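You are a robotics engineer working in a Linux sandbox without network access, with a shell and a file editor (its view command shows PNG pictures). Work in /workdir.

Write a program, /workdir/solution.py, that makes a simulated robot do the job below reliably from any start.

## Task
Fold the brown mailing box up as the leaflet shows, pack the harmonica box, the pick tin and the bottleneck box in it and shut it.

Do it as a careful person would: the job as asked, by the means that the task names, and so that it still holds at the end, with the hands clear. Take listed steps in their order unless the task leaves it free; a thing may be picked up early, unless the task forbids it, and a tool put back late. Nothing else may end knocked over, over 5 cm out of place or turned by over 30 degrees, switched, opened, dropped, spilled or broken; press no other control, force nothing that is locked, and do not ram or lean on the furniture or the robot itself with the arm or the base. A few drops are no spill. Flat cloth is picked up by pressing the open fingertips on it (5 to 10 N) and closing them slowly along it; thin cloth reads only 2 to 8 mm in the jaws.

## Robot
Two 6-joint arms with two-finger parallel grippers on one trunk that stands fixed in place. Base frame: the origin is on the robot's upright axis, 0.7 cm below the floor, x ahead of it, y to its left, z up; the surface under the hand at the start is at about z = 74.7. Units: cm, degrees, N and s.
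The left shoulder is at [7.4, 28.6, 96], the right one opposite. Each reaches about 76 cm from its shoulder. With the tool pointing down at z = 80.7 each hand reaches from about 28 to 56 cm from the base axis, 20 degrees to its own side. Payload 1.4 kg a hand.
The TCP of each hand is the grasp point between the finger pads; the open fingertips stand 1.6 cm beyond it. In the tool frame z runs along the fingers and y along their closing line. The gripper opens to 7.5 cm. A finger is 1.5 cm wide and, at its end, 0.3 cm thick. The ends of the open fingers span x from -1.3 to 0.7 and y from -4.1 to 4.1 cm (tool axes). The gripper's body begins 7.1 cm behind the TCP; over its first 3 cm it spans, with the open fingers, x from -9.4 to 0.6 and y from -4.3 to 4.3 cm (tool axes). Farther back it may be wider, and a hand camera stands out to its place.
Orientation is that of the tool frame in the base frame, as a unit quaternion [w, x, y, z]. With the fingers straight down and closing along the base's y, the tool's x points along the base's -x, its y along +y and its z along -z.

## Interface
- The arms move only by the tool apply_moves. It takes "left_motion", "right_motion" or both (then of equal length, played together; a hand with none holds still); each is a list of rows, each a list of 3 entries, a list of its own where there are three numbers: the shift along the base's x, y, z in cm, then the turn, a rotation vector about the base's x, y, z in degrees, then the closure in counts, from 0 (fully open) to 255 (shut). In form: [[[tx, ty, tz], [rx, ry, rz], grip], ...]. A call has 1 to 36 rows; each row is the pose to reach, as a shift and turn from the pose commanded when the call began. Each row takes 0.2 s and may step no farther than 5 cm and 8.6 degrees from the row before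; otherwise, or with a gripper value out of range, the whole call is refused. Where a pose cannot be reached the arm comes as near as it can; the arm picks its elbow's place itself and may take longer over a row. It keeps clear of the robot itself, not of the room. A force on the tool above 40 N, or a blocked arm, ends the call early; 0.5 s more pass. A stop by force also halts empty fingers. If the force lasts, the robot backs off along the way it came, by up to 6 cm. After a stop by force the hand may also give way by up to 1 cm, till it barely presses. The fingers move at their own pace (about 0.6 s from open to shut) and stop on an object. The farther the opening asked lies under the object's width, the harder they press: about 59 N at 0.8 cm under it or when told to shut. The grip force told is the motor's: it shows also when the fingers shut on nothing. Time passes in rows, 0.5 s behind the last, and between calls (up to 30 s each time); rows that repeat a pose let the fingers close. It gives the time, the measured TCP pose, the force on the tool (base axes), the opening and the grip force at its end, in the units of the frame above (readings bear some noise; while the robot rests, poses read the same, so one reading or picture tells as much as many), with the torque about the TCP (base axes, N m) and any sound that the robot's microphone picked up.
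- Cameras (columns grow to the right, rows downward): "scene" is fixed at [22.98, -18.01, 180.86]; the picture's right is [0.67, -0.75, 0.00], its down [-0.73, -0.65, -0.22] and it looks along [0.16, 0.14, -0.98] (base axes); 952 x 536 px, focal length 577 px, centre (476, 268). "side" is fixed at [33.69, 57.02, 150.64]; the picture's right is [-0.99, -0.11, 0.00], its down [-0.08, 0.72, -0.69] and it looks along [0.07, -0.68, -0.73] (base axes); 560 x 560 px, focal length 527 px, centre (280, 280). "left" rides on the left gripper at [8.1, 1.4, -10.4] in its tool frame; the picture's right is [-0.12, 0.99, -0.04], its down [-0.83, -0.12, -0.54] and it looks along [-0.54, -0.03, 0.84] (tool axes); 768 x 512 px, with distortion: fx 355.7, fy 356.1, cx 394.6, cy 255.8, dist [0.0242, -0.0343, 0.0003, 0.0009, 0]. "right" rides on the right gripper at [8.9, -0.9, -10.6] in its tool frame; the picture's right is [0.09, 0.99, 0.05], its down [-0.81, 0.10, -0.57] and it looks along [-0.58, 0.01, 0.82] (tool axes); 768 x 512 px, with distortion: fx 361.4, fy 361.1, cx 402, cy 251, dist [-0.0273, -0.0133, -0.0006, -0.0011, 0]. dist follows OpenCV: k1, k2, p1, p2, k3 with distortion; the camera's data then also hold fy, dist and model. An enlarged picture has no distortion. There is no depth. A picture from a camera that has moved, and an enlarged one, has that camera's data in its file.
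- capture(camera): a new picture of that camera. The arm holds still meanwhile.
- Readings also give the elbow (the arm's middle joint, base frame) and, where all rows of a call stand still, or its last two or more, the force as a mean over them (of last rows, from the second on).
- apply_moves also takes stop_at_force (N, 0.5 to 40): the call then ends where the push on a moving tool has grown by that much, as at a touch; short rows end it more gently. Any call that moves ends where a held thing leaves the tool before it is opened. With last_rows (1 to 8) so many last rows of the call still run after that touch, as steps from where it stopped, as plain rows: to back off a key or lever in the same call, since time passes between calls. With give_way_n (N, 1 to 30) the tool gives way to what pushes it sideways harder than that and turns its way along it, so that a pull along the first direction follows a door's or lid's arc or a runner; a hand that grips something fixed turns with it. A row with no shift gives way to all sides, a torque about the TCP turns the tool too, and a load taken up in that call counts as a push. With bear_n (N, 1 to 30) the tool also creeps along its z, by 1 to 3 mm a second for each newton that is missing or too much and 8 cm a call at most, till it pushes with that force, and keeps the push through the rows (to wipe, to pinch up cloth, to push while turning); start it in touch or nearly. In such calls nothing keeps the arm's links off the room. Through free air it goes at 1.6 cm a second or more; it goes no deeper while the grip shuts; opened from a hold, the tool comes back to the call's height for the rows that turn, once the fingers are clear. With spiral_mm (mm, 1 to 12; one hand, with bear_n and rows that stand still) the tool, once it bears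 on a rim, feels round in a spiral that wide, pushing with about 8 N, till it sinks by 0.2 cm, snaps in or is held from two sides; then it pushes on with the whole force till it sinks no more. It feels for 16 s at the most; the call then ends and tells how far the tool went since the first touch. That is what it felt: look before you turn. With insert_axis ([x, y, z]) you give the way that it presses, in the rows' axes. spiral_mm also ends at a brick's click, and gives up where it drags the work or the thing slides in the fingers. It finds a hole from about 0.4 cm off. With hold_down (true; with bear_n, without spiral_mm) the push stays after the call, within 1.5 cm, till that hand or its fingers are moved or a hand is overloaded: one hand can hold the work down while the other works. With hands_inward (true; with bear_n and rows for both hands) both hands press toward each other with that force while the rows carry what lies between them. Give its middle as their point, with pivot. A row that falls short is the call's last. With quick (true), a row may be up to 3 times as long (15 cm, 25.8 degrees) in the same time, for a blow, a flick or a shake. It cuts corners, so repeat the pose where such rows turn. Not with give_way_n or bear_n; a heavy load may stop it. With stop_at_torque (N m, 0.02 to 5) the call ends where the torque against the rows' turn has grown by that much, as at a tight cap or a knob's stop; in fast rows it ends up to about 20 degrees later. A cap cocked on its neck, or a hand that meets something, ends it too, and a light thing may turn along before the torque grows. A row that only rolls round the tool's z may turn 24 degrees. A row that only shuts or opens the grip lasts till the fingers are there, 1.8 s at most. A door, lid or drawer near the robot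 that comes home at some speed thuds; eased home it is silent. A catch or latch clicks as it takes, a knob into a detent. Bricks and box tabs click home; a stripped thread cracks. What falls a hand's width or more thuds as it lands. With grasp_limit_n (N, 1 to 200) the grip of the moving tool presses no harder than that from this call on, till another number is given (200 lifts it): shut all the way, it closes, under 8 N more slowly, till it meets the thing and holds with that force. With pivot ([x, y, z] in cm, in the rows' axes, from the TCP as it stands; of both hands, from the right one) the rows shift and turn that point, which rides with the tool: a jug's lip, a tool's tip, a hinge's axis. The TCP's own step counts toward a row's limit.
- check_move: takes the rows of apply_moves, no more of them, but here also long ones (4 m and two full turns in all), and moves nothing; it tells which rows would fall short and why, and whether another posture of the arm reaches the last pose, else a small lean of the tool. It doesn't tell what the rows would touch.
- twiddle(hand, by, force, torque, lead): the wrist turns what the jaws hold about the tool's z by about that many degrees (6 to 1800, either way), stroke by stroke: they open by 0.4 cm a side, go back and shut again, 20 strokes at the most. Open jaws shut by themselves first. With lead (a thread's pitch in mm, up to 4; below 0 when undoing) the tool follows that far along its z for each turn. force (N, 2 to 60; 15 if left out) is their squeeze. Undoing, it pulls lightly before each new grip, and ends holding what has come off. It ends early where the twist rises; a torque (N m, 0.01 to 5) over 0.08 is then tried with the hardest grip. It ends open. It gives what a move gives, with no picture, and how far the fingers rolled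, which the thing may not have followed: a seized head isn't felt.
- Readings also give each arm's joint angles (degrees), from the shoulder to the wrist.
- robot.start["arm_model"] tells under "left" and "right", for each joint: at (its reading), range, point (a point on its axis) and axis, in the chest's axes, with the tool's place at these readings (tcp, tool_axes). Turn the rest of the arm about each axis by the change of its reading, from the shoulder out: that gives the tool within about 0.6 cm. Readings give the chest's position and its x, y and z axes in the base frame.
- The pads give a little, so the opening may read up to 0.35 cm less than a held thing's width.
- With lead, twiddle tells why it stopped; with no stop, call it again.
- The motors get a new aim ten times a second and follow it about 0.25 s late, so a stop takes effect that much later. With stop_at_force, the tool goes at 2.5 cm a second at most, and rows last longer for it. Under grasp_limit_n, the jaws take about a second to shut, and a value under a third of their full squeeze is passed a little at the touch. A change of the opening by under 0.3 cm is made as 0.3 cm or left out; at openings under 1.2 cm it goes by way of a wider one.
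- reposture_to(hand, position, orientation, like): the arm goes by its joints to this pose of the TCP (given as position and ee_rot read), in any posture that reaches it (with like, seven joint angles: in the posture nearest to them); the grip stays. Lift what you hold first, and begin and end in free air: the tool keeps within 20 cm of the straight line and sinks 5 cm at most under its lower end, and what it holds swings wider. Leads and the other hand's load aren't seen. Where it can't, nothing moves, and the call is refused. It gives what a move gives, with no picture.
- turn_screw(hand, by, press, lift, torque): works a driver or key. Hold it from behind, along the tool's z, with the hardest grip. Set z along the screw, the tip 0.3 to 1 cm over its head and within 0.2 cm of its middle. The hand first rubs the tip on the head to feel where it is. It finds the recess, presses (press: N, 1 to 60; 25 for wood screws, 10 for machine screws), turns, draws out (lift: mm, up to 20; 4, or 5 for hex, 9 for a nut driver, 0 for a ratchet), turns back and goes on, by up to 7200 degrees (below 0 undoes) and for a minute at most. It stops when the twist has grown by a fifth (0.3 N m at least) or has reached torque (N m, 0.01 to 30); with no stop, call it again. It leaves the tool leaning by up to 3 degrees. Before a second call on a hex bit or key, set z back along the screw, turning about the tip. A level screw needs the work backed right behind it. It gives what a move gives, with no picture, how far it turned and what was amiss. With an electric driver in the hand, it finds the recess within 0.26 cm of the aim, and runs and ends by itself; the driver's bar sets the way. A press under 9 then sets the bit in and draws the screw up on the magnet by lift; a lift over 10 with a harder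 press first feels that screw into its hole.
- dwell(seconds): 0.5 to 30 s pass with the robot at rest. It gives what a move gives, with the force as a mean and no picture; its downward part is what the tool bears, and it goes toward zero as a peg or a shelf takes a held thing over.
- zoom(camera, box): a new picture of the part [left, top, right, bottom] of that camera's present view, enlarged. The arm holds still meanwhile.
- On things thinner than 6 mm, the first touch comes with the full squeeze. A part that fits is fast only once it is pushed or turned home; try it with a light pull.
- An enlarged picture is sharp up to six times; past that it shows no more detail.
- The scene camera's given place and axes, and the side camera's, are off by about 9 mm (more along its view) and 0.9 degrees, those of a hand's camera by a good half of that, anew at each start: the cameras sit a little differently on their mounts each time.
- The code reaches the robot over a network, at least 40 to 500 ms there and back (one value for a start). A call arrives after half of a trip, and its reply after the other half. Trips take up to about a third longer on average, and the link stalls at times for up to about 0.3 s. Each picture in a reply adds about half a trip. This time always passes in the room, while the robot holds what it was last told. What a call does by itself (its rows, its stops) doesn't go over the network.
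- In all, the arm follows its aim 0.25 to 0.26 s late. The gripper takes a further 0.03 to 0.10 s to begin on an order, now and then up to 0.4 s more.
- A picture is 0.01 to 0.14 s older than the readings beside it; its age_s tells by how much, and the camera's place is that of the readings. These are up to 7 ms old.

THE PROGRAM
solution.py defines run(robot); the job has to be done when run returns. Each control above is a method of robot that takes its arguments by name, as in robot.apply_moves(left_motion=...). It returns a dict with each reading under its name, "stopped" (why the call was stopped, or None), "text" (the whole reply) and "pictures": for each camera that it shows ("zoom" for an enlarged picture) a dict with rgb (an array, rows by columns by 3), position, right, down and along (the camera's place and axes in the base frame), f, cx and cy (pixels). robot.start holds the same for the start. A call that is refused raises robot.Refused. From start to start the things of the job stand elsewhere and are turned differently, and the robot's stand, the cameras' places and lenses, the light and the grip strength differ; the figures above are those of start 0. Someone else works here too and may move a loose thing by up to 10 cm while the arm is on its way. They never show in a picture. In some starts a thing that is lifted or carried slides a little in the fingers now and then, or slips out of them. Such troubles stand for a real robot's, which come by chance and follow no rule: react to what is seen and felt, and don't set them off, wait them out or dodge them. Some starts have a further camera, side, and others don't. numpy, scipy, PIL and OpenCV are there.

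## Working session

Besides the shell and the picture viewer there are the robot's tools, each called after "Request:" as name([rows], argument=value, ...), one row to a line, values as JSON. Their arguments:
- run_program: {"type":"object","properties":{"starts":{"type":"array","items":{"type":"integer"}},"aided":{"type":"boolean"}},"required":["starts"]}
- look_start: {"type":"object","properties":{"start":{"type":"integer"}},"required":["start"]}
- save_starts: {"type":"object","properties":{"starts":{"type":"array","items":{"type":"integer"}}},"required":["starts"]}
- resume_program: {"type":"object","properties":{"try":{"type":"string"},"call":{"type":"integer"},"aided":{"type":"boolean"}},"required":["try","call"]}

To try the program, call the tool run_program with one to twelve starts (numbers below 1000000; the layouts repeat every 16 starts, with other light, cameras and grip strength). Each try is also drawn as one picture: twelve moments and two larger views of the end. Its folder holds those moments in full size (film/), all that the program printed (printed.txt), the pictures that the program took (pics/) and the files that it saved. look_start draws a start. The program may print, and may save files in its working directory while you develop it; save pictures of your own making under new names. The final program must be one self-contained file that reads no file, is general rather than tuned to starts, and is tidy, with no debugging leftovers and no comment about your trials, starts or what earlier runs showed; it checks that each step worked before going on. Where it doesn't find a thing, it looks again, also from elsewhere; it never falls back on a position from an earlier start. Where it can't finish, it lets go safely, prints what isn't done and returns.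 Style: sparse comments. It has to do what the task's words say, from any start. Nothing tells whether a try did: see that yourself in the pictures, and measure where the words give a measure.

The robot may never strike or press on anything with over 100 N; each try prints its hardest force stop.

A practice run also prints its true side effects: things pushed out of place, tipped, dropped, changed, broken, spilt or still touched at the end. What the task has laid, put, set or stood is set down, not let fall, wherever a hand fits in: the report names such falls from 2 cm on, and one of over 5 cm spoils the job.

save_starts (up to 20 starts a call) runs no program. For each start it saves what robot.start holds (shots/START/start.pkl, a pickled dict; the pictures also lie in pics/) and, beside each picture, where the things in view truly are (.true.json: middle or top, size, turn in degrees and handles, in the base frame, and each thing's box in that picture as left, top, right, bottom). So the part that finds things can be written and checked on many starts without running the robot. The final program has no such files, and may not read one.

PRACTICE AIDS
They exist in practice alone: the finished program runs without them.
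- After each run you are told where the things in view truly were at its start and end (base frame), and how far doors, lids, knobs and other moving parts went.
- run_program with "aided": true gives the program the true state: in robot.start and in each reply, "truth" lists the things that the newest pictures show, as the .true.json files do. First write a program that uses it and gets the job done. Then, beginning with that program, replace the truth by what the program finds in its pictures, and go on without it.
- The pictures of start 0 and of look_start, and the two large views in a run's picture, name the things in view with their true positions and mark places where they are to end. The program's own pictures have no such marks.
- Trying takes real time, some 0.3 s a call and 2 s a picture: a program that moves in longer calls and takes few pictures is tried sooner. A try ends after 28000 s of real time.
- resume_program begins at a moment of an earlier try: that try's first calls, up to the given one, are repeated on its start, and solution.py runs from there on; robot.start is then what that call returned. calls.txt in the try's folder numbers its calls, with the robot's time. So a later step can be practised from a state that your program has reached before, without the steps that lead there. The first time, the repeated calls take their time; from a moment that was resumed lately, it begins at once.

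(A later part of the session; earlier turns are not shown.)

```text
truly, at the start (base frame, cm): brown mailing box middle [27.4, 21.3, 73.4], turned -179.0 degrees; harmonica box middle [50.4, -8.1, 75.3], turned 7.0 degrees; brown mailing box inside top [27.4, 21.1, 73.6], turned -179.0 degrees; pick tin middle [50.8, 0.4, 75.4], turned 170.0 degrees; bottleneck box middle [52.4, 7.9, 75.6], turned 130.0 degrees; brown mailing box left side middle [38.6, 21.4, 73.4], turned to 0.0 degrees (shut 90.0, open 0.0); brown mailing box left front ear middle [38.4, 33.2, 73.4], turned to -0.0 degrees (shut 90.0, open 0.0); brown mailing box front wall middle [27.2, 33.0, 73.4], turned to -0.0 degrees (shut 90.0, open 0.0); brown mailing box lid flap middle [27.8, -12.4, 73.4], turned to 0.0 degrees (shut 90.0, open 0.0); brown mailing box lid middle [27.7, -1.7, 73.4], turned to 0.0 degrees (shut 90.0, open 0.0); brown mailing box wall top middle [27.2, 35.9, 73.4], turned to -0.0 degrees (shut 90.0, open 0.0); brown mailing box left back ear middle [38.7, 9.7, 73.4], turned to 0.0 degrees (shut 90.0, open 0.0); brown mailing box right lid wing middle [17.5, -2.1, 73.4], turned to 0.0 degrees (shut 90.0, open 0.0); brown mailing box inner wall middle [27.1, 38.7, 73.4], turned to 0.0 degrees (shut 90.0, open 0.0); brown mailing box left lid wing middle [37.9, -1.9, 73.4], turned to 0.0 degrees (shut 90.0, open 0.0); brown mailing box back wall middle [27.5, 9.5, 73.4], turned to -0.0 degrees (shut 90.0, open 0.0)
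truly, at the end (base frame, cm): brown mailing box middle [34.4, -9.0, 73.4], turned 4.0 degrees; harmonica box middle [33.6, -5.1, 74.7], turned 4.0 degrees; brown mailing box inside top [34.4, -8.8, 73.6], turned 4.0 degrees; pick tin middle [38.1, -11.5, 74.7], turned -157.0 degrees; bottleneck box middle [31.2, -11.9, 75.0], turned 34.0 degrees; teal band t-shirt middle [27.7, -44.7, 76.4], its own corners (two of the hem, then the upper outer ends) [[19.8, -45.3, 73.4], [27.0, -44.3, 73.4], [32.8, -54.4, 73.4], [22.0, -37.1, 73.4]], the middle of its top edge [36.1, -46.7, 73.8], 20% lying open; folded teal t-shirt middle [53.8, -47.1, 76.2]; brown mailing box left front ear middle [29.3, -18.2, 76.0], turned to 89.6 degrees (shut 90.0, open 0.0); folded teal t-shirt middle [53.6, -46.3, 74.2]
truly, parts that move: brown mailing box left side turns from 90 (shut) to 0 (open) degrees: 0 at the start, 0 to 142 on the way, 89.6 at the end; brown mailing box left front ear turns from 90 (shut) to 0 (open) degrees: -0 at the start, -16.4 to 130.7 on the way, 89.6 at the end; brown mailing box front wall turns from 90 (shut) to 0 (open) degrees: -0 at the start, -0 to 93.7 on the way, 89.5 at the end; brown mailing box lid flap turns from 90 (shut) to 0 (open) degrees: 0 at the start, 0 to 105.9 on the way, 85.3 at the end; brown mailing box lid turns from 90 (shut) to 0 (open) degrees: 0 at the start, -1.3 to 94.5 on the way, 94.5 at the end; brown mailing box wall top turns from 90 (shut) to 0 (open) degrees: -0 at the start, -0 to 97.2 on the way, 80.5 at the end; brown mailing box left back ear turns from 90 (shut) to 0 (open) degrees: 0 at the start, -16.3 to 151.5 on the way, 89.8 at the end; brown mailing box right lid wing turns from 90 (shut) to 0 (open) degrees: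 0 at the start, 0 to 158.4 on the way, 93.8 at the end

start 68: the program ran to its end; ended at 887 s after 518 calls; force stops 0; side effects: none; picture: runs/093_start68/film.png
truly, at the start (base frame, cm): brown mailing box middle [43.3, 5.6, 73.6], turned -5.0 degrees; harmonica box middle [54.2, -22.6, 75.6], turned -37.0 degrees; brown mailing box inside top [43.3, 5.8, 73.8], turned -5.0 degrees; pick tin middle [53.0, -32.1, 75.4], turned 121.0 degrees; bottleneck box middle [48.2, -37.4, 75.8], turned 154.0 degrees; teal band t-shirt middle [25.5, -53.4, 76.6], its own corners (two of the hem, then the upper outer ends) [[17.6, -53.0, 73.6], [24.9, -52.9, 73.6], [29.4, -63.7, 73.6], [20.9, -45.1, 73.6]], the middle of its top edge [33.6, -56.5, 74.0], 20% lying open; brown mailing box left side middle [32.1, 6.5, 73.6], turned to 0.0 degrees (shut 90.0, open 0.0); brown mailing box left front ear middle [31.1, -5.2, 73.6], turned to -0.0 degrees (shut 90.0, open 0.0); brown mailing box left back ear middle [33.1, 18.2, 73.6], turned to 0.0 degrees (shut 90.0, open 0.0); brown mailing box front wall middle [42.3, -6.1, 73.6], turned to -0.0 degrees (shut 90.0, open 0.0); brown mailing box back wall middle [44.2, 17.3, 73.6], turned to -0.0 degrees (shut 90.0, open 0.0); brown mailing box wall top middle [42.1, -8.9, 73.6], turned to -0.0 degrees (shut 90.0, open 0.0); brown mailing box inner wall middle [41.8, -11.8, 73.6], turned to -0.0 degrees (shut 90.0, open 0.0); brown mailing box left lid wing middle [35.0, 29.6, 73.6], turned to 0.0 degrees (shut 90.0, open 0.0); brown mailing box right side middle [54.4, 4.7, 73.6], turned to 0.0 degrees (shut 90.0, open 0.0); brown mailing box lid middle [45.1, 28.5, 73.6], turned to 0.0 degrees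 (shut 90.0, open 0.0)
truly, at the end (base frame, cm): brown mailing box middle [40.3, -3.0, 73.6], turned -4.0 degrees; harmonica box middle [40.2, 1.0, 75.1], turned -3.0 degrees; brown mailing box inside top [40.3, -2.9, 73.8], turned -4.0 degrees; pick tin middle [35.9, -5.2, 74.9], turned -3.0 degrees; bottleneck box middle [43.0, -6.3, 75.2], turned 117.0 degrees; teal band t-shirt middle [25.5, -53.4, 76.6], its own corners (two of the hem, then the upper outer ends) [[17.6, -53.0, 73.6], [24.9, -52.9, 73.6], [29.4, -63.7, 73.6], [20.9, -45.1, 73.6]], the middle of its top edge [33.6, -56.5, 74.0], 20% lying open; folded teal t-shirt middle [54.7, -59.4, 76.4]; folded teal t-shirt middle [53.8, -59.3, 74.4]
truly, parts that move: brown mailing box left side turns from 90 (shut) to 0 (open) degrees: 0 at the start, 0 to 138.2 on the way, 89.6 at the end; brown mailing box left front ear turns from 90 (shut) to 0 (open) degrees: -0 at the start, -7.5 to 131.5 on the way, 89.6 at the end; brown mailing box left back ear turns from 90 (shut) to 0 (open) degrees: 0 at the start, -7.5 to 150.6 on the way, 89.6 at the end; brown mailing box front wall turns from 90 (shut) to 0 (open) degrees: -0 at the start, -0 to 93.7 on the way, 89.5 at the end; brown mailing box back wall turns from 90 (shut) to 0 (open) degrees: -0 at the start, -2.6 to 90.5 on the way, 87.7 at the end; brown mailing box wall top turns from 90 (shut) to 0 (open) degrees: -0 at the start, -0 to 98 on the way, 80.6 at the end; brown mailing box inner wall turns from 90 (shut) to 0 (open) degrees: -0 at the start, -0 to 106.7 on the way, 98.5 at the end; brown mailing box left lid wing turns from 90 (shut) to 0 (open) degrees: 0 at the start, 0 to 154.6 on the way, 91.6 at the end

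start 70: the program ran to its end; ended at 1375 s after 659 calls; force stops 1, the hardest at 40 N; side effects: none; picture: runs/093_start70/film.png
truly, at the start (base frame, cm): brown mailing box middle [41.5, 11.0, 75.0], turned 147.0 degrees; harmonica box middle [71.6, -26.1, 77.0], turned -93.0 degrees; brown mailing box inside top [41.4, 10.8, 75.1], turned 147.0 degrees; pick tin middle [65.6, -30.9, 76.9], turned -159.0 degrees; bottleneck box middle [57.6, -28.3, 77.2], turned -118.0 degrees; brown mailing box right side middle [32.2, 17.2, 75.0], turned to 0.0 degrees (shut 90.0, open 0.0); brown mailing box right back ear middle [25.8, 7.4, 75.0], turned to 0.0 degrees (shut 90.0, open 0.0); brown mailing box back wall middle [35.1, 1.2, 75.0], turned to -0.0 degrees (shut 90.0, open 0.0); brown mailing box left lid wing middle [37.2, -14.1, 75.0], turned to 0.0 degrees (shut 90.0, open 0.0); brown mailing box lid flap middle [23.0, -17.1, 75.0], turned to 0.0 degrees (shut 90.0, open 0.0); brown mailing box lid middle [28.9, -8.2, 75.0], turned to -0.0 degrees (shut 90.0, open 0.0); brown mailing box right lid wing middle [20.2, -2.8, 75.0], turned to 0.0 degrees (shut 90.0, open 0.0); brown mailing box right front ear middle [38.6, 27.0, 75.0], turned to -0.0 degrees (shut 90.0, open 0.0); brown mailing box front wall middle [48.0, 20.8, 75.0], turned to -0.0 degrees (shut 90.0, open 0.0); brown mailing box left side middle [50.9, 4.8, 75.0], turned to -0.0 degrees (shut 90.0, open 0.0); brown mailing box left back ear middle [44.5, -4.9, 75.0], turned to 0.0 degrees (shut 90.0, open 0.0)
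truly, at the end (base frame, cm): brown mailing box middle [39.6, 2.9, 75.0], turned 176.0 degrees; harmonica box middle [39.1, -1.4, 76.3], turned 177.0 degrees; brown mailing box inside top [39.5, 2.8, 75.1], turned 176.0 degrees; pick tin middle [36.2, 5.5, 76.3], turned -132.0 degrees; bottleneck box middle [42.8, 5.2, 76.6], turned 177.0 degrees; teal band t-shirt middle [32.2, -49.1, 78.0], its own corners (two of the hem, then the upper outer ends) [[24.3, -48.6, 75.0], [31.6, -48.7, 75.0], [36.0, -59.5, 74.9], [27.7, -40.8, 74.9]], the middle of its top edge [40.3, -52.3, 75.3], 20% lying open
truly, parts that move: brown mailing box right side turns from 90 (shut) to 0 (open) degrees: 0 at the start, 0 to 141.4 on the way, 89.6 at the end; brown mailing box right back ear turns from 90 (shut) to 0 (open) degrees: 0 at the start, -14.1 to 151.1 on the way, 89.8 at the end; brown mailing box back wall turns from 90 (shut) to 0 (open) degrees: -0 at the start, -2.5 to 90.5 on the way, 87.7 at the end; brown mailing box left lid wing turns from 90 (shut) to 0 (open) degrees: 0 at the start, 0 to 160.3 on the way, 94.7 at the end; brown mailing box lid flap turns from 90 (shut) to 0 (open) degrees: 0 at the start, 0 to 106.2 on the way, 85.3 at the end; brown mailing box lid turns from 90 (shut) to 0 (open) degrees: -0 at the start, -1 to 94.5 on the way, 94.5 at the end; brown mailing box right lid wing turns from 90 (shut) to 0 (open) degrees: 0 at the start, 0 to 149.3 on the way, 88.8 at the end; brown mailing box right front ear turns from 90 (shut) to 0 (open) degrees: -0 at the start, -14.1 to 130.8 on the way, 89.6 at the end

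start 72: the program ran to its end; ended at 866 s after 479 calls; force stops 0; side effects: none; picture: runs/093_start72/film.png
truly, at the start (base frame, cm): brown mailing box middle [30.0, 8.8, 73.8], turned 169.0 degrees; harmonica box middle [55.1, -11.5, 75.9], turned -164.0 degrees; brown mailing box inside top [30.0, 8.6, 73.9], turned 169.0 degrees; pick tin middle [58.2, -19.2, 75.6], turned -130.0 degrees; bottleneck box middle [56.3, -27.4, 76.2], turned 127.0 degrees; brown mailing box front wall middle [32.2, 20.3, 73.8], turned to -0.0 degrees (shut 90.0, open 0.0); brown mailing box wall top middle [32.8, 23.2, 73.8], turned to -0.0 degrees (shut 90.0, open 0.0); brown mailing box left side middle [41.0, 6.7, 73.8], turned to 0.0 degrees (shut 90.0, open 0.0); brown mailing box right side middle [19.0, 10.9, 73.8], turned to 0.0 degrees (shut 90.0, open 0.0); brown mailing box left front ear middle [43.2, 18.2, 73.8], turned to -0.0 degrees (shut 90.0, open 0.0); brown mailing box left lid wing middle [35.6, -16.0, 73.8], turned to 0.0 degrees (shut 90.0, open 0.0); brown mailing box inner wall middle [33.3, 26.0, 73.8], turned to 0.0 degrees (shut 90.0, open 0.0); brown mailing box right front ear middle [21.2, 22.5, 73.8], turned to -0.0 degrees (shut 90.0, open 0.0); brown mailing box lid middle [25.7, -13.7, 73.8], turned to 0.0 degrees (shut 90.0, open 0.0); brown mailing box back wall middle [27.8, -2.7, 73.8], turned to -0.0 degrees (shut 90.0, open 0.0); brown mailing box lid flap middle [23.6, -24.2, 73.8], turned to 0.0 degrees (shut 90.0, open 0.0)
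truly, at the end (base frame, cm): brown mailing box middle [41.2, 3.8, 73.8], turned 165.0 degrees; harmonica box middle [39.8, -0.6, 75.2], turned 165.0 degrees; brown mailing box inside top [41.1, 3.7, 73.9], turned 165.0 degrees; pick tin middle [37.8, 6.9, 75.0], turned 126.0 degrees; bottleneck box middle [44.4, 5.3, 75.5], turned -165.0 degrees; teal band t-shirt middle [27.1, -55.1, 76.8], its own corners (two of the hem, then the upper outer ends) [[19.2, -55.4, 73.8], [26.4, -54.7, 73.8], [31.8, -65.1, 73.8], [21.8, -47.3, 73.8]], the middle of its top edge [35.4, -57.5, 74.1], 20% lying open; folded teal t-shirt middle [53.7, -55.6, 76.6]; folded teal t-shirt middle [53.0, -55.2, 74.6]
truly, parts that move: brown mailing box front wall turns from 90 (shut) to 0 (open) degrees: -0 at the start, -0 to 93.5 on the way, 89.5 at the end; brown mailing box wall top turns from 90 (shut) to 0 (open) degrees: -0 at the start, -0 to 97.6 on the way, 80.1 at the end; brown mailing box left side turns from 90 (shut) to 0 (open) degrees: 0 at the start, 0 to 141.9 on the way, 89.6 at the end; brown mailing box right side turns from 90 (shut) to 0 (open) degrees: 0 at the start, 0 to 140.6 on the way, 89.6 at the end; brown mailing box left front ear turns from 90 (shut) to 0 (open) degrees: -0 at the start, -15.7 to 131.2 on the way, 89.6 at the end; brown mailing box left lid wing turns from 90 (shut) to 0 (open) degrees: 0 at the start, 0 to 162.9 on the way, 96.2 at the end; brown mailing box inner wall turns from 90 (shut) to 0 (open) degrees: 0 at the start, 0 to 109 on the way, 99 at the end; brown mailing box right front ear turns from 90 (shut) to 0 (open) degrees: -0 at the start, -12.6 to 131.4 on the way, 89.6 at the end

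start 73: the program ran to its end; ended at 987 s after 553 calls; force stops 2, the hardest at 40 N; side effects: none; picture: runs/093_start73/film.png
truly, at the start (base frame, cm): brown mailing box middle [39.7, 15.2, 75.1], turned -166.0 degrees; harmonica box middle [67.7, 13.6, 77.0], turned -152.0 degrees; brown mailing box inside top [39.7, 15.0, 75.2], turned -166.0 degrees; pick tin middle [67.9, 7.5, 77.0], turned -119.0 degrees; bottleneck box middle [65.2, -0.6, 77.2], turned -57.0 degrees; brown mailing box front wall middle [36.9, 26.5, 75.1], turned to -0.0 degrees (shut 90.0, open 0.0); brown mailing box right front ear middle [26.0, 23.9, 75.1], turned to -0.0 degrees (shut 90.0, open 0.0); brown mailing box wall top middle [36.2, 29.3, 75.1], turned to -0.0 degrees (shut 90.0, open 0.0); brown mailing box right back ear middle [31.6, 1.2, 75.1], turned to 0.0 degrees (shut 90.0, open 0.0); brown mailing box right lid wing middle [35.3, -9.9, 75.1], turned to 0.0 degrees (shut 90.0, open 0.0); brown mailing box right side middle [28.8, 12.5, 75.1], turned to 0.0 degrees (shut 90.0, open 0.0); brown mailing box inner wall middle [35.5, 32.1, 75.1], turned to 0.0 degrees (shut 90.0, open 0.0); brown mailing box left front ear middle [47.8, 29.2, 75.1], turned to -0.0 degrees (shut 90.0, open 0.0); brown mailing box lid middle [45.1, -7.1, 75.1], turned to 0.0 degrees (shut 90.0, open 0.0); brown mailing box left side middle [50.6, 17.8, 75.1], turned to 0.0 degrees (shut 90.0, open 0.0); brown mailing box back wall middle [42.5, 3.8, 75.1], turned to -0.0 degrees (shut 90.0, open 0.0)
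truly, at the end (base frame, cm): brown mailing box middle [40.4, -10.8, 75.1], turned -172.0 degrees; harmonica box middle [67.7, 13.6, 77.0], turned -152.0 degrees; brown mailing box inside top [40.5, -10.9, 75.2], turned -172.0 degrees; pick tin middle [67.9, 7.5, 77.0], turned -119.0 degrees; bottleneck box middle [65.2, -0.6, 77.2], turned -57.0 degrees; teal band t-shirt middle [43.5, -48.1, 78.1], its own corners (two of the hem, then the upper outer ends) [[35.4, -48.5, 75.1], [42.8, -47.9, 75.0], [49.1, -56.9, 75.0], [38.8, -43.6, 75.3]], the middle of its top edge [52.3, -49.5, 75.4], 19% lying open; brown mailing box right lid wing middle [33.7, -35.3, 75.1], turned to 0.1 degrees (shut 90.0, open 0.0); brown mailing box lid flap middle [45.3, -44.1, 75.1], turned to 0.0 degrees (shut 90.0, open 0.0); brown mailing box lid middle [43.8, -33.5, 75.1], turned to 0.0 degrees (shut 90.0, open 0.0); brown mailing box right back ear middle [35.5, -20.5, 78.0], turned to 88.7 degrees (shut 90.0, open 0.0)
truly, parts that move: brown mailing box front wall turns from 90 (shut) to 0 (open) degrees: -0 at the start, -0 to 94.3 on the way, 51.3 at the end; brown mailing box right front ear turns from 90 (shut) to 0 (open) degrees: -0 at the start, -2.8 to 131.2 on the way, 79.9 at the end; brown mailing box wall top turns from 90 (shut) to 0 (open) degrees: -0 at the start, -0 to 62.1 on the way, 35.3 at the end; brown mailing box right back ear turns from 90 (shut) to 0 (open) degrees: 0 at the start, -2.8 to 150.7 on the way, 88.7 at the end; brown mailing box right lid wing turns from 90 (shut) to 0 (open) degrees: 0 at the start, 0 to 0.1 on the way, 0.1 at the end; brown mailing box right side turns from 90 (shut) to 0 (open) degrees: 0 at the start, 0 to 135.9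 on the way, 80.6 at the end; brown mailing box inner wall turns from 90 (shut) to 0 (open) degrees: 0 at the start, 0 to 122.3 on the way, 73.5 at the end; brown mailing box left front ear turns from 90 (shut) to 0 (open) degrees: -0 at the start, -14 to 131.7 on the way, 82.6 at the end
Not done: roll the front wall, fold up the back wall, fold the wings and the flap, pack the three things, shut the lid (the tabs have not clicked).

start 74: the program ran to its end; ended at 1073 s after 479 calls; force stops 0; side effects: none; picture: runs/093_start74/film.png
truly, at the start (base frame, cm): brown mailing box middle [38.5, 14.1, 74.4], turned 164.0 degrees; harmonica box middle [59.8, -23.0, 76.4], turned -25.0 degrees; brown mailing box inside top [38.5, 14.0, 74.6], turned 164.0 degrees; pick tin middle [61.7, -15.2, 76.3], turned 22.0 degrees; bottleneck box middle [68.2, -9.4, 76.6], turned 163.0 degrees; brown mailing box right side middle [27.7, 17.2, 74.4], turned to 0.0 degrees (shut 90.0, open 0.0); brown mailing box right back ear middle [24.6, 5.9, 74.4], turned to 0.0 degrees (shut 90.0, open 0.0); brown mailing box lid flap middle [29.5, -18.3, 74.4], turned to 0.0 degrees (shut 90.0, open 0.0); brown mailing box back wall middle [35.4, 2.8, 74.4], turned to -0.0 degrees (shut 90.0, open 0.0); brown mailing box lid middle [32.4, -7.9, 74.4], turned to 0.0 degrees (shut 90.0, open 0.0); brown mailing box right front ear middle [30.9, 28.5, 74.4], turned to -0.0 degrees (shut 90.0, open 0.0); brown mailing box right lid wing middle [22.4, -5.5, 74.4], turned to 0.0 degrees (shut 90.0, open 0.0); brown mailing box front wall middle [41.7, 25.4, 74.4], turned to -0.0 degrees (shut 90.0, open 0.0); brown mailing box left lid wing middle [42.1,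 -11.0, 74.4], turned to 0.0 degrees (shut 90.0, open 0.0); brown mailing box left side middle [49.3, 11.1, 74.4], turned to 0.0 degrees (shut 90.0, open 0.0); brown mailing box wall top middle [42.4, 28.2, 74.4], turned to -0.0 degrees (shut 90.0, open 0.0)
truly, at the end (base frame, cm): brown mailing box middle [40.7, 5.8, 74.4], turned 175.0 degrees; harmonica box middle [39.8, 1.2, 75.8], turned -5.0 degrees; brown mailing box inside top [40.7, 5.6, 74.6], turned 175.0 degrees; pick tin middle [37.2, 8.3, 75.7], turned -41.0 degrees; bottleneck box middle [44.7, 8.5, 76.0], turned 176.0 degrees; teal band t-shirt middle [30.7, -48.8, 77.4], its own corners (two of the hem, then the upper outer ends) [[22.8, -48.4, 74.4], [30.1, -48.4, 74.4], [34.4, -59.2, 74.4], [26.2, -40.6, 74.4]], the middle of its top edge [38.8, -52.1, 74.8], 20% lying open
truly, parts that move: brown mailing box right side turns from 90 (shut) to 0 (open) degrees: 0 at the start, 0 to 136.1 on the way, 89.6 at the end; brown mailing box right back ear turns from 90 (shut) to 0 (open) degrees: 0 at the start, -3.2 to 151.2 on the way, 89.7 at the end; brown mailing box lid flap turns from 90 (shut) to 0 (open) degrees: 0 at the start, 0 to 106.2 on the way, 85.3 at the end; brown mailing box back wall turns from 90 (shut) to 0 (open) degrees: -0 at the start, -2.3 to 90.5 on the way, 87.7 at the end; brown mailing box lid turns from 90 (shut) to 0 (open) degrees: 0 at the start, -2.1 to 94.5 on the way, 94.5 at the end; brown mailing box right front ear turns from 90 (shut) to 0 (open) degrees: -0 at the start, -3.3 to 131 on the way, 89.6 at the end; brown mailing box right lid wing turns from 90 (shut) to 0 (open) degrees: 0 at the start, 0 to 154.1 on the way, 91.2 at the end; brown mailing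 box front wall turns from 90 (shut) to 0 (open) degrees: -0 at the start, -0 to 93.4 on the way, 89.5 at the end

start 75: the program ran to its end; ended at 966 s after 555 calls; force stops 0; side effects: none; picture: runs/093_start75/film.png
truly, at the start (base frame, cm): brown mailing box middle [25.0, 19.3, 74.4], turned -179.0 degrees; harmonica box middle [56.7, 9.6, 76.5], turned 158.0 degrees; brown mailing box inside top [25.0, 19.1, 74.5], turned -179.0 degrees; pick tin middle [55.8, 4.0, 76.3], turned -140.0 degrees; bottleneck box middle [52.3, -3.9, 76.8], turned 149.0 degrees; teal band t-shirt middle [31.3, -43.9, 77.4], its own corners (two of the hem, then the upper outer ends) [[23.5, -45.3, 74.4], [30.6, -43.6, 74.4], [37.4, -53.1, 74.4], [25.0, -36.9, 74.4]], the middle of its top edge [39.9, -45.1, 74.7], 20% lying open; brown mailing box left front ear middle [35.9, 31.3, 74.4], turned to -0.0 degrees (shut 90.0, open 0.0); brown mailing box left side middle [36.2, 19.6, 74.4], turned to 0.0 degrees (shut 90.0, open 0.0); brown mailing box front wall middle [24.7, 31.0, 74.4], turned to -0.0 degrees (shut 90.0, open 0.0); brown mailing box wall top middle [24.6, 33.9, 74.4], turned to -0.0 degrees (shut 90.0, open 0.0); brown mailing box inner wall middle [24.6, 36.7, 74.4], turned to 0.0 degrees (shut 90.0, open 0.0); folded teal t-shirt middle [56.8, -41.1, 77.2]; folded teal t-shirt middle [56.0, -41.3, 75.2]; brown mailing box left back ear middle [36.5, 7.9, 74.4], turned to 0.0 degrees (shut 90.0, open 0.0); brown mailing box lid flap middle [25.8, -14.4, 74.4], turned to 0.0 degrees (shut 90.0, open 0.0); brown mailing box right front ear middle [13.5, 30.8, 74.4], turned to -0.0 degrees (shut 90.0, open 0.0)
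truly, at the end (base frame, cm): brown mailing box middle [35.5, 4.0, 74.4], turned -169.0 degrees; harmonica box middle [36.4, 0.0, 75.9], turned -169.0 degrees; brown mailing box inside top [35.6, 3.9, 74.5], turned -169.0 degrees; pick tin middle [38.8, 7.3, 75.7], turned -129.0 degrees; bottleneck box middle [31.5, 6.5, 76.1], turned 101.0 degrees; teal band t-shirt middle [31.3, -43.9, 77.4], its own corners (two of the hem, then the upper outer ends) [[23.5, -45.3, 74.4], [30.6, -43.6, 74.4], [37.4, -53.1, 74.4], [25.0, -36.9, 74.4]], the middle of its top edge [39.9, -45.1, 74.7], 20% lying open
truly, parts that move: brown mailing box left front ear turns from 90 (shut) to 0 (open) degrees: -0 at the start, -14.4 to 131.4 on the way, 89.6 at the end; brown mailing box left side turns from 90 (shut) to 0 (open) degrees: 0 at the start, 0 to 141.5 on the way, 89.6 at the end; brown mailing box front wall turns from 90 (shut) to 0 (open) degrees: -0 at the start, -0 to 93.4 on the way, 89.5 at the end; brown mailing box wall top turns from 90 (shut) to 0 (open) degrees: -0 at the start, -0 to 97.1 on the way, 79.6 at the end; brown mailing box inner wall turns from 90 (shut) to 0 (open) degrees: 0 at the start, 0 to 109.3 on the way, 99.5 at the end; brown mailing box left back ear turns from 90 (shut) to 0 (open) degrees: 0 at the start, -14.4 to 151.9 on the way, 89.8 at the end; brown mailing box lid flap turns from 90 (shut) to 0 (open) degrees: 0 at the start, 0 to 106.7 on the way, 85.3 at the end; brown mailing box right front ear turns from 90 (shut) to 0 (open) degrees: -0 at the start, -10.3 to 131.2 on the way, 89.6 at the end

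start 77: the program ran to its end; ended at 1213 s after 645 calls; force stops 1, the hardest at 40 N; side effects: none; picture: runs/093_start77/film.png
truly, at the start (base frame, cm): brown mailing box middle [41.3, 11.0, 74.8], turned 160.0 degrees; harmonica box middle [72.6, -12.1, 76.9], turned 165.0 degrees; brown mailing box inside top [41.2, 10.8, 75.0], turned 160.0 degrees; pick tin middle [74.0, -19.9, 76.6], turned -129.0 degrees; bottleneck box middle [74.0, -28.2, 77.1], turned -24.0 degrees; brown mailing box lid flap middle [29.6, -20.6, 74.8], turned to 0.0 degrees (shut 90.0, open 0.0); brown mailing box lid middle [33.3, -10.5, 74.8], turned to -0.0 degrees (shut 90.0, open 0.0); brown mailing box right back ear middle [26.7, 4.0, 74.8], turned to 0.0 degrees (shut 90.0, open 0.0); brown mailing box left lid wing middle [42.8, -14.4, 74.8], turned to 0.0 degrees (shut 90.0, open 0.0); brown mailing box right side middle [30.8, 14.9, 74.8], turned to -0.0 degrees (shut 90.0, open 0.0); brown mailing box right lid wing middle [23.6, -7.3, 74.8], turned to 0.0 degrees (shut 90.0, open 0.0); brown mailing box back wall middle [37.2, 0.0, 74.8], turned to -0.0 degrees (shut 90.0, open 0.0); brown mailing box left back ear middle [47.7, -3.9, 74.8], turned to 0.0 degrees (shut 90.0, open 0.0); brown mailing box right front ear middle [34.9, 25.9, 74.8], turned to -0.0 degrees (shut 90.0, open 0.0); brown mailing box front wall middle [45.4, 22.0, 74.8], turned to -0.0 degrees (shut 90.0, open 0.0); brown mailing box left side middle [51.8, 7.1, 74.8], turned to -0.0 degrees (shut 90.0, open 0.0)
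truly, at the end (base frame, cm): brown mailing box middle [36.9, 1.6, 74.8], turned 170.0 degrees; harmonica box middle [36.0, -3.0, 76.3], turned 170.0 degrees; brown mailing box inside top [36.9, 1.4, 75.0], turned 170.0 degrees; pick tin middle [40.7, 3.3, 76.0], turned 7.0 degrees; bottleneck box middle [34.4, 4.4, 76.5], turned -10.0 degrees; teal band t-shirt middle [44.1, -51.4, 77.9], its own corners (two of the hem, then the upper outer ends) [[36.2, -52.2, 74.8], [43.4, -51.0, 74.8], [49.5, -61.0, 74.8], [38.2, -44.0, 74.8]], the middle of its top edge [52.6, -53.2, 75.2], 20% lying open
truly, parts that move: brown mailing box lid flap turns from 90 (shut) to 0 (open) degrees: 0 at the start, 0 to 105.8 on the way, 85.3 at the end; brown mailing box lid turns from 90 (shut) to 0 (open) degrees: -0 at the start, -1.1 to 94.5 on the way, 94.5 at the end; brown mailing box right back ear turns from 90 (shut) to 0 (open) degrees: 0 at the start, -14.7 to 151.6 on the way, 89.8 at the end; brown mailing box left lid wing turns from 90 (shut) to 0 (open) degrees: 0 at the start, 0 to 160.1 on the way, 94.5 at the end; brown mailing box right side turns from 90 (shut) to 0 (open) degrees: -0 at the start, -0 to 141.7 on the way, 89.6 at the end; brown mailing box right lid wing turns from 90 (shut) to 0 (open) degrees: 0 at the start, 0 to 150.9 on the way, 89.4 at the end; brown mailing box back wall turns from 90 (shut) to 0 (open) degrees: -0 at the start, -2.3 to 90.5 on the way, 87.7 at the end; brown mailing box left back ear turns from 90 (shut) to 0 (open) degrees: 0 at the start, -17.2 to 151.9 on the way, 89.8 at the end

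start 78: the program ran to its end; ended at 971 s after 497 calls; force stops 0; side effects: none; picture: runs/093_start78/film.png
truly, at the start (base frame, cm): brown mailing box middle [41.0, 12.0, 74.0], turned 137.0 degrees; harmonica box middle [60.7, -1.0, 76.1], turned 42.0 degrees; brown mailing box inside top [40.9, 11.9, 74.2], turned 137.0 degrees; pick tin middle [64.0, -6.7, 75.9], turned -154.0 degrees; bottleneck box middle [70.3, -10.8, 76.3], turned -91.0 degrees; brown mailing box left lid wing middle [32.5, -11.9, 74.0], turned to 0.0 degrees (shut 90.0, open 0.0); brown mailing box right back ear middle [24.9, 11.2, 74.0], turned to 0.0 degrees (shut 90.0, open 0.0); brown mailing box right side middle [32.9, 19.7, 74.0], turned to 0.0 degrees (shut 90.0, open 0.0); brown mailing box back wall middle [33.0, 3.5, 74.0], turned to -0.0 degrees (shut 90.0, open 0.0); brown mailing box left back ear middle [41.1, -4.2, 74.0], turned to 0.0 degrees (shut 90.0, open 0.0); brown mailing box lid middle [25.3, -4.6, 74.0], turned to -0.0 degrees (shut 90.0, open 0.0); brown mailing box right lid wing middle [17.6, 2.1, 74.0], turned to 0.0 degrees (shut 90.0, open 0.0); brown mailing box right front ear middle [41.0, 28.3, 74.0], turned to -0.0 degrees (shut 90.0, open 0.0); brown mailing box lid flap middle [17.9, -12.4, 74.0], turned to -0.0 degrees (shut 90.0, open 0.0); brown mailing box front wall middle [49.1, 20.5, 74.0], turned to -0.0 degrees (shut 90.0, open 0.0); brown mailing box left side middle [49.2, 4.3, 74.0], turned to -0.0 degrees (shut 90.0, open 0.0)
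truly, at the end (base frame, cm): brown mailing box middle [39.0, 7.2, 74.0], turned 180.0 degrees; harmonica box middle [39.0, 2.5, 75.5], turned 0.0 degrees; brown mailing box inside top [39.0, 7.0, 74.2], turned 180.0 degrees; pick tin middle [35.2, 9.6, 75.2], turned 145.0 degrees; bottleneck box middle [42.8, 9.8, 75.6], turned 179.0 degrees; teal band t-shirt middle [43.1, -50.0, 76.9], its own corners (two of the hem, then the upper outer ends) [[35.3, -51.2, 74.0], [42.4, -49.7, 74.0], [48.9, -59.3, 74.0], [37.0, -42.9, 74.0]], the middle of its top edge [51.7, -51.5, 74.4], 21% lying open
truly, parts that move: brown mailing box left lid wing turns from 90 (shut) to 0 (open) degrees: 0 at the start, 0 to 162.4 on the way, 96 at the end; brown mailing box right back ear turns from 90 (shut) to 0 (open) degrees: 0 at the start, -10.2 to 150.6 on the way, 89.6 at the end; brown mailing box right side turns from 90 (shut) to 0 (open) degrees: 0 at the start, 0 to 139.5 on the way, 89.6 at the end; brown mailing box back wall turns from 90 (shut) to 0 (open) degrees: -0 at the start, -2.4 to 90.5 on the way, 87.7 at the end; brown mailing box left back ear turns from 90 (shut) to 0 (open) degrees: 0 at the start, -15.9 to 151.9 on the way, 89.8 at the end; brown mailing box lid turns from 90 (shut) to 0 (open) degrees: -0 at the start, -1.2 to 94.5 on the way, 94.5 at the end; brown mailing box right lid wing turns from 90 (shut) to 0 (open) degrees: 0 at the start, 0 to 149.4 on the way, 88.6 at the end; brown mailing box right front ear turns from 90 (shut) to 0 (open) degrees: -0 at the start, -10.2 to 131.7 on the way, 89.6 at the end
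```

```bash
cd /workdir && ./lg 093_start64 190 'MARK fold_back'; ./lg 093_start66 190 'MARK fold_back' | grep -v spot; ./lg 093_start73 190 'MARK fold_sides'; grep -h cameras runs/093*/log.txt | tr '\n' ';'
```

```text
runs/093_start64
[303] lay_lid: box 34.2 6.5 175 tilt47 B=47
[314] bc FL: FL=18
[327] stand_up FL: FL=55
[338] bc W-: W-=16
[352] stand_up W-: W-=65
[365] overbend W-: W-=95(79)
[378] overbend W-: W-=95(79)
[390] overbend W-: W-=95(78)
[402] overbend W-: W-=95(78)
[414] overbend W-: W-=96(78)
[426] overbend W-: W-=96(78)
[438] overbend W-: W-=96(78)
[451] overbend W-: W-=96(78)
[464] overbend W-: W-=96(78)
[476] overbend W-: W-=96(78)
[488] overbend W-: W-=96(78)
[500] overbend W-: W-=96(78)
TROUBLE fold_wings Trouble('the wing- stays at 78 degrees')
runs/093_start66
   [284] lay_lid sc+le 0.40
   MISHAP lay_lid the box is not as expected
[293] lay_lid: B=33
[302] lay_lid: box 40.8 14.2 178 tilt47 B=48
[312] bc FL: FL=18
[326] stand_up FL: FL=55
[336] bc W-: W-=18
[350] stand_up W-: W-=65(85)
   set bc W+ 0.25 right
   [361] bc W+ sc+ri 0.53
[361] bc W+: W+=15
   [375] stand_up W+ sc+ri 0.48
[375] stand_up W+: W+=64
   [388] overbend W+ sc+ri 0.44
   MISHAP overbend W+ the box is not as expected
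[399] overbend W+: box 40.6 14.6 179 B=34 W+=93
[416] pack harm: 
[423] pack harm: 
   [435] carry 40,8,-192 sc+le 0.52
[435] carry 40,8,-192: box 40.9 8.9 170 
   [448] pack pick sc+ri 0.53
[448] pack pick: 
   [456] pack pick sc+ri 0.52
[456] pack pick: 
[482] pack bott: 
[490] pack bott: 
   [499] shut sc+ri 0.48
[499] shut: W-=64(87)
[527] shut: box 41.7 11.2 168 B=46 L=29 W-=50(86) FL=68
[556] shut: box 43.1 13.2 161 L=31 W-=50(88) FL=94(87)
[585] shut: box 43.8 14.6 159 W-=50(88) FL=94(87)
[614] shut: box 44.9 16.7 158 W-=50(88) FL=95(90)
[643] shut: box 46.4 18.9 155 W-=50(91) FL=95(87)
TROUBLE shut_lid Trouble('the lid stays open')
runs/093_start73
[139] FE+: FE+=78
[152] carry 41,5,-176: box 41.0 5.0 -176 BE+=1
[166] FE-: FE-=78
[179] carry 41,5,-186: box 41.3 5.3 175 
[192] BE+: BE+=90
[206] carry 39,2,-175: box 39.1 2.3 -174 
[220] BE-: BE-=90
[235] lift_front: S-=81 F=23
   !! [239] roll_front stopped in row 5 (right hand): the force on the tool passed its limit at 40 N 
[259] roll_front: box 40.9 -10.8 -173 S-=78 S+=77 BE-=80(88) F=27
   !! [280] roll_front stopped in row 2 (left hand): the held thing left the tool; the commanded pose is now the measured one
[342] roll_front: S-=84 S+=81 FE-=83 FE+=80 BE-=80(86) F=51 T=35 I=73
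[408] press_front: BE-=80(86)
[479] press_front: BE-=80(86)
[550] press_front: 
TROUBLE fold_front Trouble('the tabs have not clicked')
cameras scene side;cameras scene side;cameras scene;cameras scene;cameras scene side;cameras scene;cameras scene;cameras scene;cameras scene;cameras scene side;cameras scene side;cameras scene;
```

```bash
cd /workdir && python3 tools.py -r 093_start64 -n 'n in (363,364,365)' -c 3 -H 500 && cp tmp/v.png tmp/v1.png && python3 tools.py -r 093_start66 -n 'n in (349,350,360,361)' -c 2 -H 500; cat refit.py; cat src/view.py
```

```text
/workdir/runs/093_start64 3
/workdir/runs/093_start66 4
from u import *
d=getp(sys.argv[1],'f%04d'%int(sys.argv[2])); T=truebox(d['truth']); print({k:round(v,1) for k,v in T.items() if abs(v)>3})
for odds,guess in d['a'][0] if d['a'] else [(0,{})]:
    b=Belief(); b.x[:],b.C=d['before'][0].copy(),d['before'][1].copy()
    for k,(v,s) in guess.items(): b.expect(k,v,s)
    fits=[b.absorb(v) for v in d['views']]
    print(odds,{k:round(v[0],1) for k,v in guess.items()},[(round(f.score),round(f.support,2),f.good) for f in fits],{k:round(b.box[k],1) for k in guess})


# ---------------------------------------------------------------- pictures

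class View:
    """A picture with its camera. `shift` (turn in degrees about `pivot`, then cm) corrects the camera's place."""

    def __init__(self, pic):
        self.rgb = np.asarray(pic['rgb'])
        self.h, self.w = self.rgb.shape[:2]
        u, _, vt = np.linalg.svd(np.column_stack([pic['right'], pic['down'], pic['along']]))
        self.R0, self.p0 = u @ vt, V(*pic['position'])
        self.f = V(pic['f'], pic.get('fy') or pic['f'])
        self.c = V(pic['cx'], pic['cy']) - 0.5
        self.dist = np.zeros(5) if pic.get('dist') is None else V(*pic['dist'])
        self.pivot = self.p0
        self.free = np.ones((self.h, self.w), np.uint8)
        self.place(np.zeros(6))
        log = np.log(cv2.GaussianBlur(self.rgb.astype(np.float32), (0, 0), 0.7) + 12)
        self.tones = log @ np.float32([[1 / 3, 1.4, 0.5], [1 / 3, -1.4, 0.5], [1 / 3, 0, -1.0]])

    def place(self, shift):
        self.shift = shift
        turn = from_rotvec(shift[:3])
        self.R, self.p = turn @ self.R0, self.pivot + turn @ (self.p0 - self.pivot) + shift[3:]

    def project(self, P):
        d = (np.asarray(P, float) - self.p) @ self.R
        z = np.maximum(d[..., 2], 0.05)
        x, y = d[..., 0] / z, d[..., 1] / z
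        k1, k2, p1, p2, k3 = self.dist
        r = np.minimum(x * x + y * y, 1.1 * ((self.c / self.f) ** 2).sum())
        s = 1 + r * (k1 + r * (k2 + r * k3))
        xc, yc = np.clip(x, -2, 2), np.clip(y, -2, 2)
        return self.c + self.f * np.stack([x * s + 2 * p1 * xc * yc + p2 * (r + 2 * xc * xc),
                                           y * s + 2 * p2 * xc * yc + p1 * (r + 2 * yc * yc)], -1)

    def rays(self, uv):
        xy = cv2.undistortPoints(((np.reshape(uv, (-1, 1, 2)) - self.c) / self.f), np.eye(3), self.dist)[:, 0]
        d = np.column_stack([xy, np.ones(len(xy))]) @ self.R.T
        return d / np.linalg.norm(d, axis=1)[:, None]

    def on_level(self, uv, z):
        d = self.rays(uv)
        return self.p + d * ((z - self.p[2]) / d[:, 2:])

    def sample(self, image, uv):
        uv = uv.astype(np.float32)
        return cv2.remap(image, uv[..., 0], uv[..., 1], cv2.INTER_LINEAR, borderMode=cv2.BORDER_REPLICATE)

    def hide(self, points, margin=0.0):
        depth = (points - self.p) @ self.R[:, 2]
        if depth.max() > 1.5:
            hull = cv2.convexHull(np.clip(self.project(points[depth > 1]), -5000, 5000).astype(np.int32))
            cv2.fillConvexPoly(self.free, hull, 0)
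            cv2.polylines(self.free, [hull], True, 0, int(min(2 * margin * self.f[0] / depth.max() + 3, 400)))

    def shows(self, uv):
        u, v = np.rint(np.clip(uv[..., 0], 0, self.w - 1)).astype(int), np.rint(np.clip(uv[..., 1], 0, self.h - 1)).astype(int)
        return (u > 2) & (u < self.w - 3) & (v > 2) & (v < self.h - 3) & (self.free[v, u] > 0)


class EdgeLines:
    """For each border sample of the box in a view: the picture's edges near it, and how it moves with the unknowns."""

    def __init__(self, view, box, basis, width):
        k, P, along, out, face = box.edges(view.p)
        uv = view.project(P)
        D = np.stack([view.project(P + 0.01 * e) - uv for e in np.eye(3)], -1) / 0.01
        t = np.einsum('nij,nj->ni', D, along)
        scale = view.f[0] / np.maximum((P - view.p) @ view.R[:, 2], 1)
        keep = view.shows(uv) & (np.linalg.norm(t, axis=1) > 0.2 * scale) & ((P - view.p) @ view.R[:, 2] > 2)
        k, P, out, face, uv, D, t, scale = (a[keep] for a in (k, P, out, face, uv, D, t, scale))
        self.k, self.uv = k, uv
        self.weight = np.minimum(np.linalg.norm(t, axis=1) / scale, 1) * np.where(EDGE_CREASE[k] > 0, 0.4, 1.0)
        t = t / np.linalg.norm(t, axis=1)[:, None]
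        n = t[:, ::-1] * [1, -1]
        n = n * np.where(np.einsum('ni,nij,nj->n', n, D, out) < 0, -1, 1)[:, None]
        self.n = n
        g = np.einsum('ni,nij->nj', n, D)
        self.J = np.hstack([np.einsum('nj,njk->nk', g, box.jacobian(k, P)),
                            -np.radians(np.cross(P - view.pivot - view.shift[3:], g)), -g]) @ basis
        self.sigma = np.hypot(0.6, scale * np.where(EDGE_CREASE[k] > 0, 0.09, 0.04))
        self.spread = np.linalg.norm(self.J, axis=1) * width
        self.at, self.strength = np.zeros((len(k), 6)), np.zeros((len(k), 6))
        if not len(k):
            return
        reach = int(np.clip(np.max(2.5 * self.spread + 3 * self.sigma), 8, 90))
        steps = np.arange(-reach - 3, reach + 4)
        grid = uv[:, None] + steps[None, :, None] * n[:, None]
        side = (np.clip(0.12 * scale, 1, 2.5)[:, None] * t)[:, None]
        profile = sum(view.sample(view.tones, grid + j * side) for j in range(-2, 3)) / 5
        step = (profile[:, 4:] + profile[:, 3:-1] - profile[:, 1:-3] - profile[:, :-4]) / 2
        size = np.linalg.norm(step, axis=2)
        cut_shows = (EDGE_CREASE[k] == 0) & (-2 * HALF_CARD * (g * face).sum(1) > 1.0)
        size[cut_shows[:, None] & (step[:, :, 0] > 0)] *= 0.15
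        a, b, c = size[:, :-2], size[:, 1:-1], size[:, 2:]
        peak = (b >= a) & (b > c) & view.shows(grid[:, 3:-3])
        floor = 0.03 + 2 * np.percentile(size, 35, axis=1)[:, None]
        strength = np.where(peak, b ** 3 / (b ** 3 + floor ** 3), 0)
        at = steps[3:-3] + np.clip(0.5 * (a - c) / np.minimum(a - 2 * b + c, -1e-6), -0.5, 0.5)
        rank = strength * np.exp(-0.5 * (at / (2 * self.spread + 4 * self.sigma)[:, None]) ** 2)
        best = np.argsort(-rank, 1)[:, :6]
        self.at, self.strength = np.take_along_axis(at, best, 1), np.take_along_axis(strength, best, 1)


CLUTTER, SEEN = 0.12, 0.45


def settle(lines, x, x0, blurs):
    """Robust least squares on edge candidates, from blurred to sharp; unknowns are in units of their doubt."""
    J, at, strength, sigma, weight = lines.J, lines.at, lines.strength, lines.sigma, lines.weight
    for blur in blurs:
        s = np.hypot(sigma, blur)
        r = at - (J @ x)[:, None]
        like = strength * np.exp(-0.5 * (r / s[:, None]) ** 2)
        share = like / (like.sum(1) + CLUTTER)[:, None] * (0.35 * weight / s ** 2)[:, None]
        H = (J * share.sum(1)[:, None]).T @ J + np.eye(len(x))
        x = x + np.linalg.solve(H, J.T @ (share * r).sum(1) - (x - x0))
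    like = (strength * np.exp(-0.5 * ((at - (J @ x)[:, None]) / s[:, None]) ** 2)).max(1)
    return x, H, like, 0.35 * weight @ np.log((1 + like / CLUTTER) / 3) - 0.5 * (x - x0) @ (x - x0)
```

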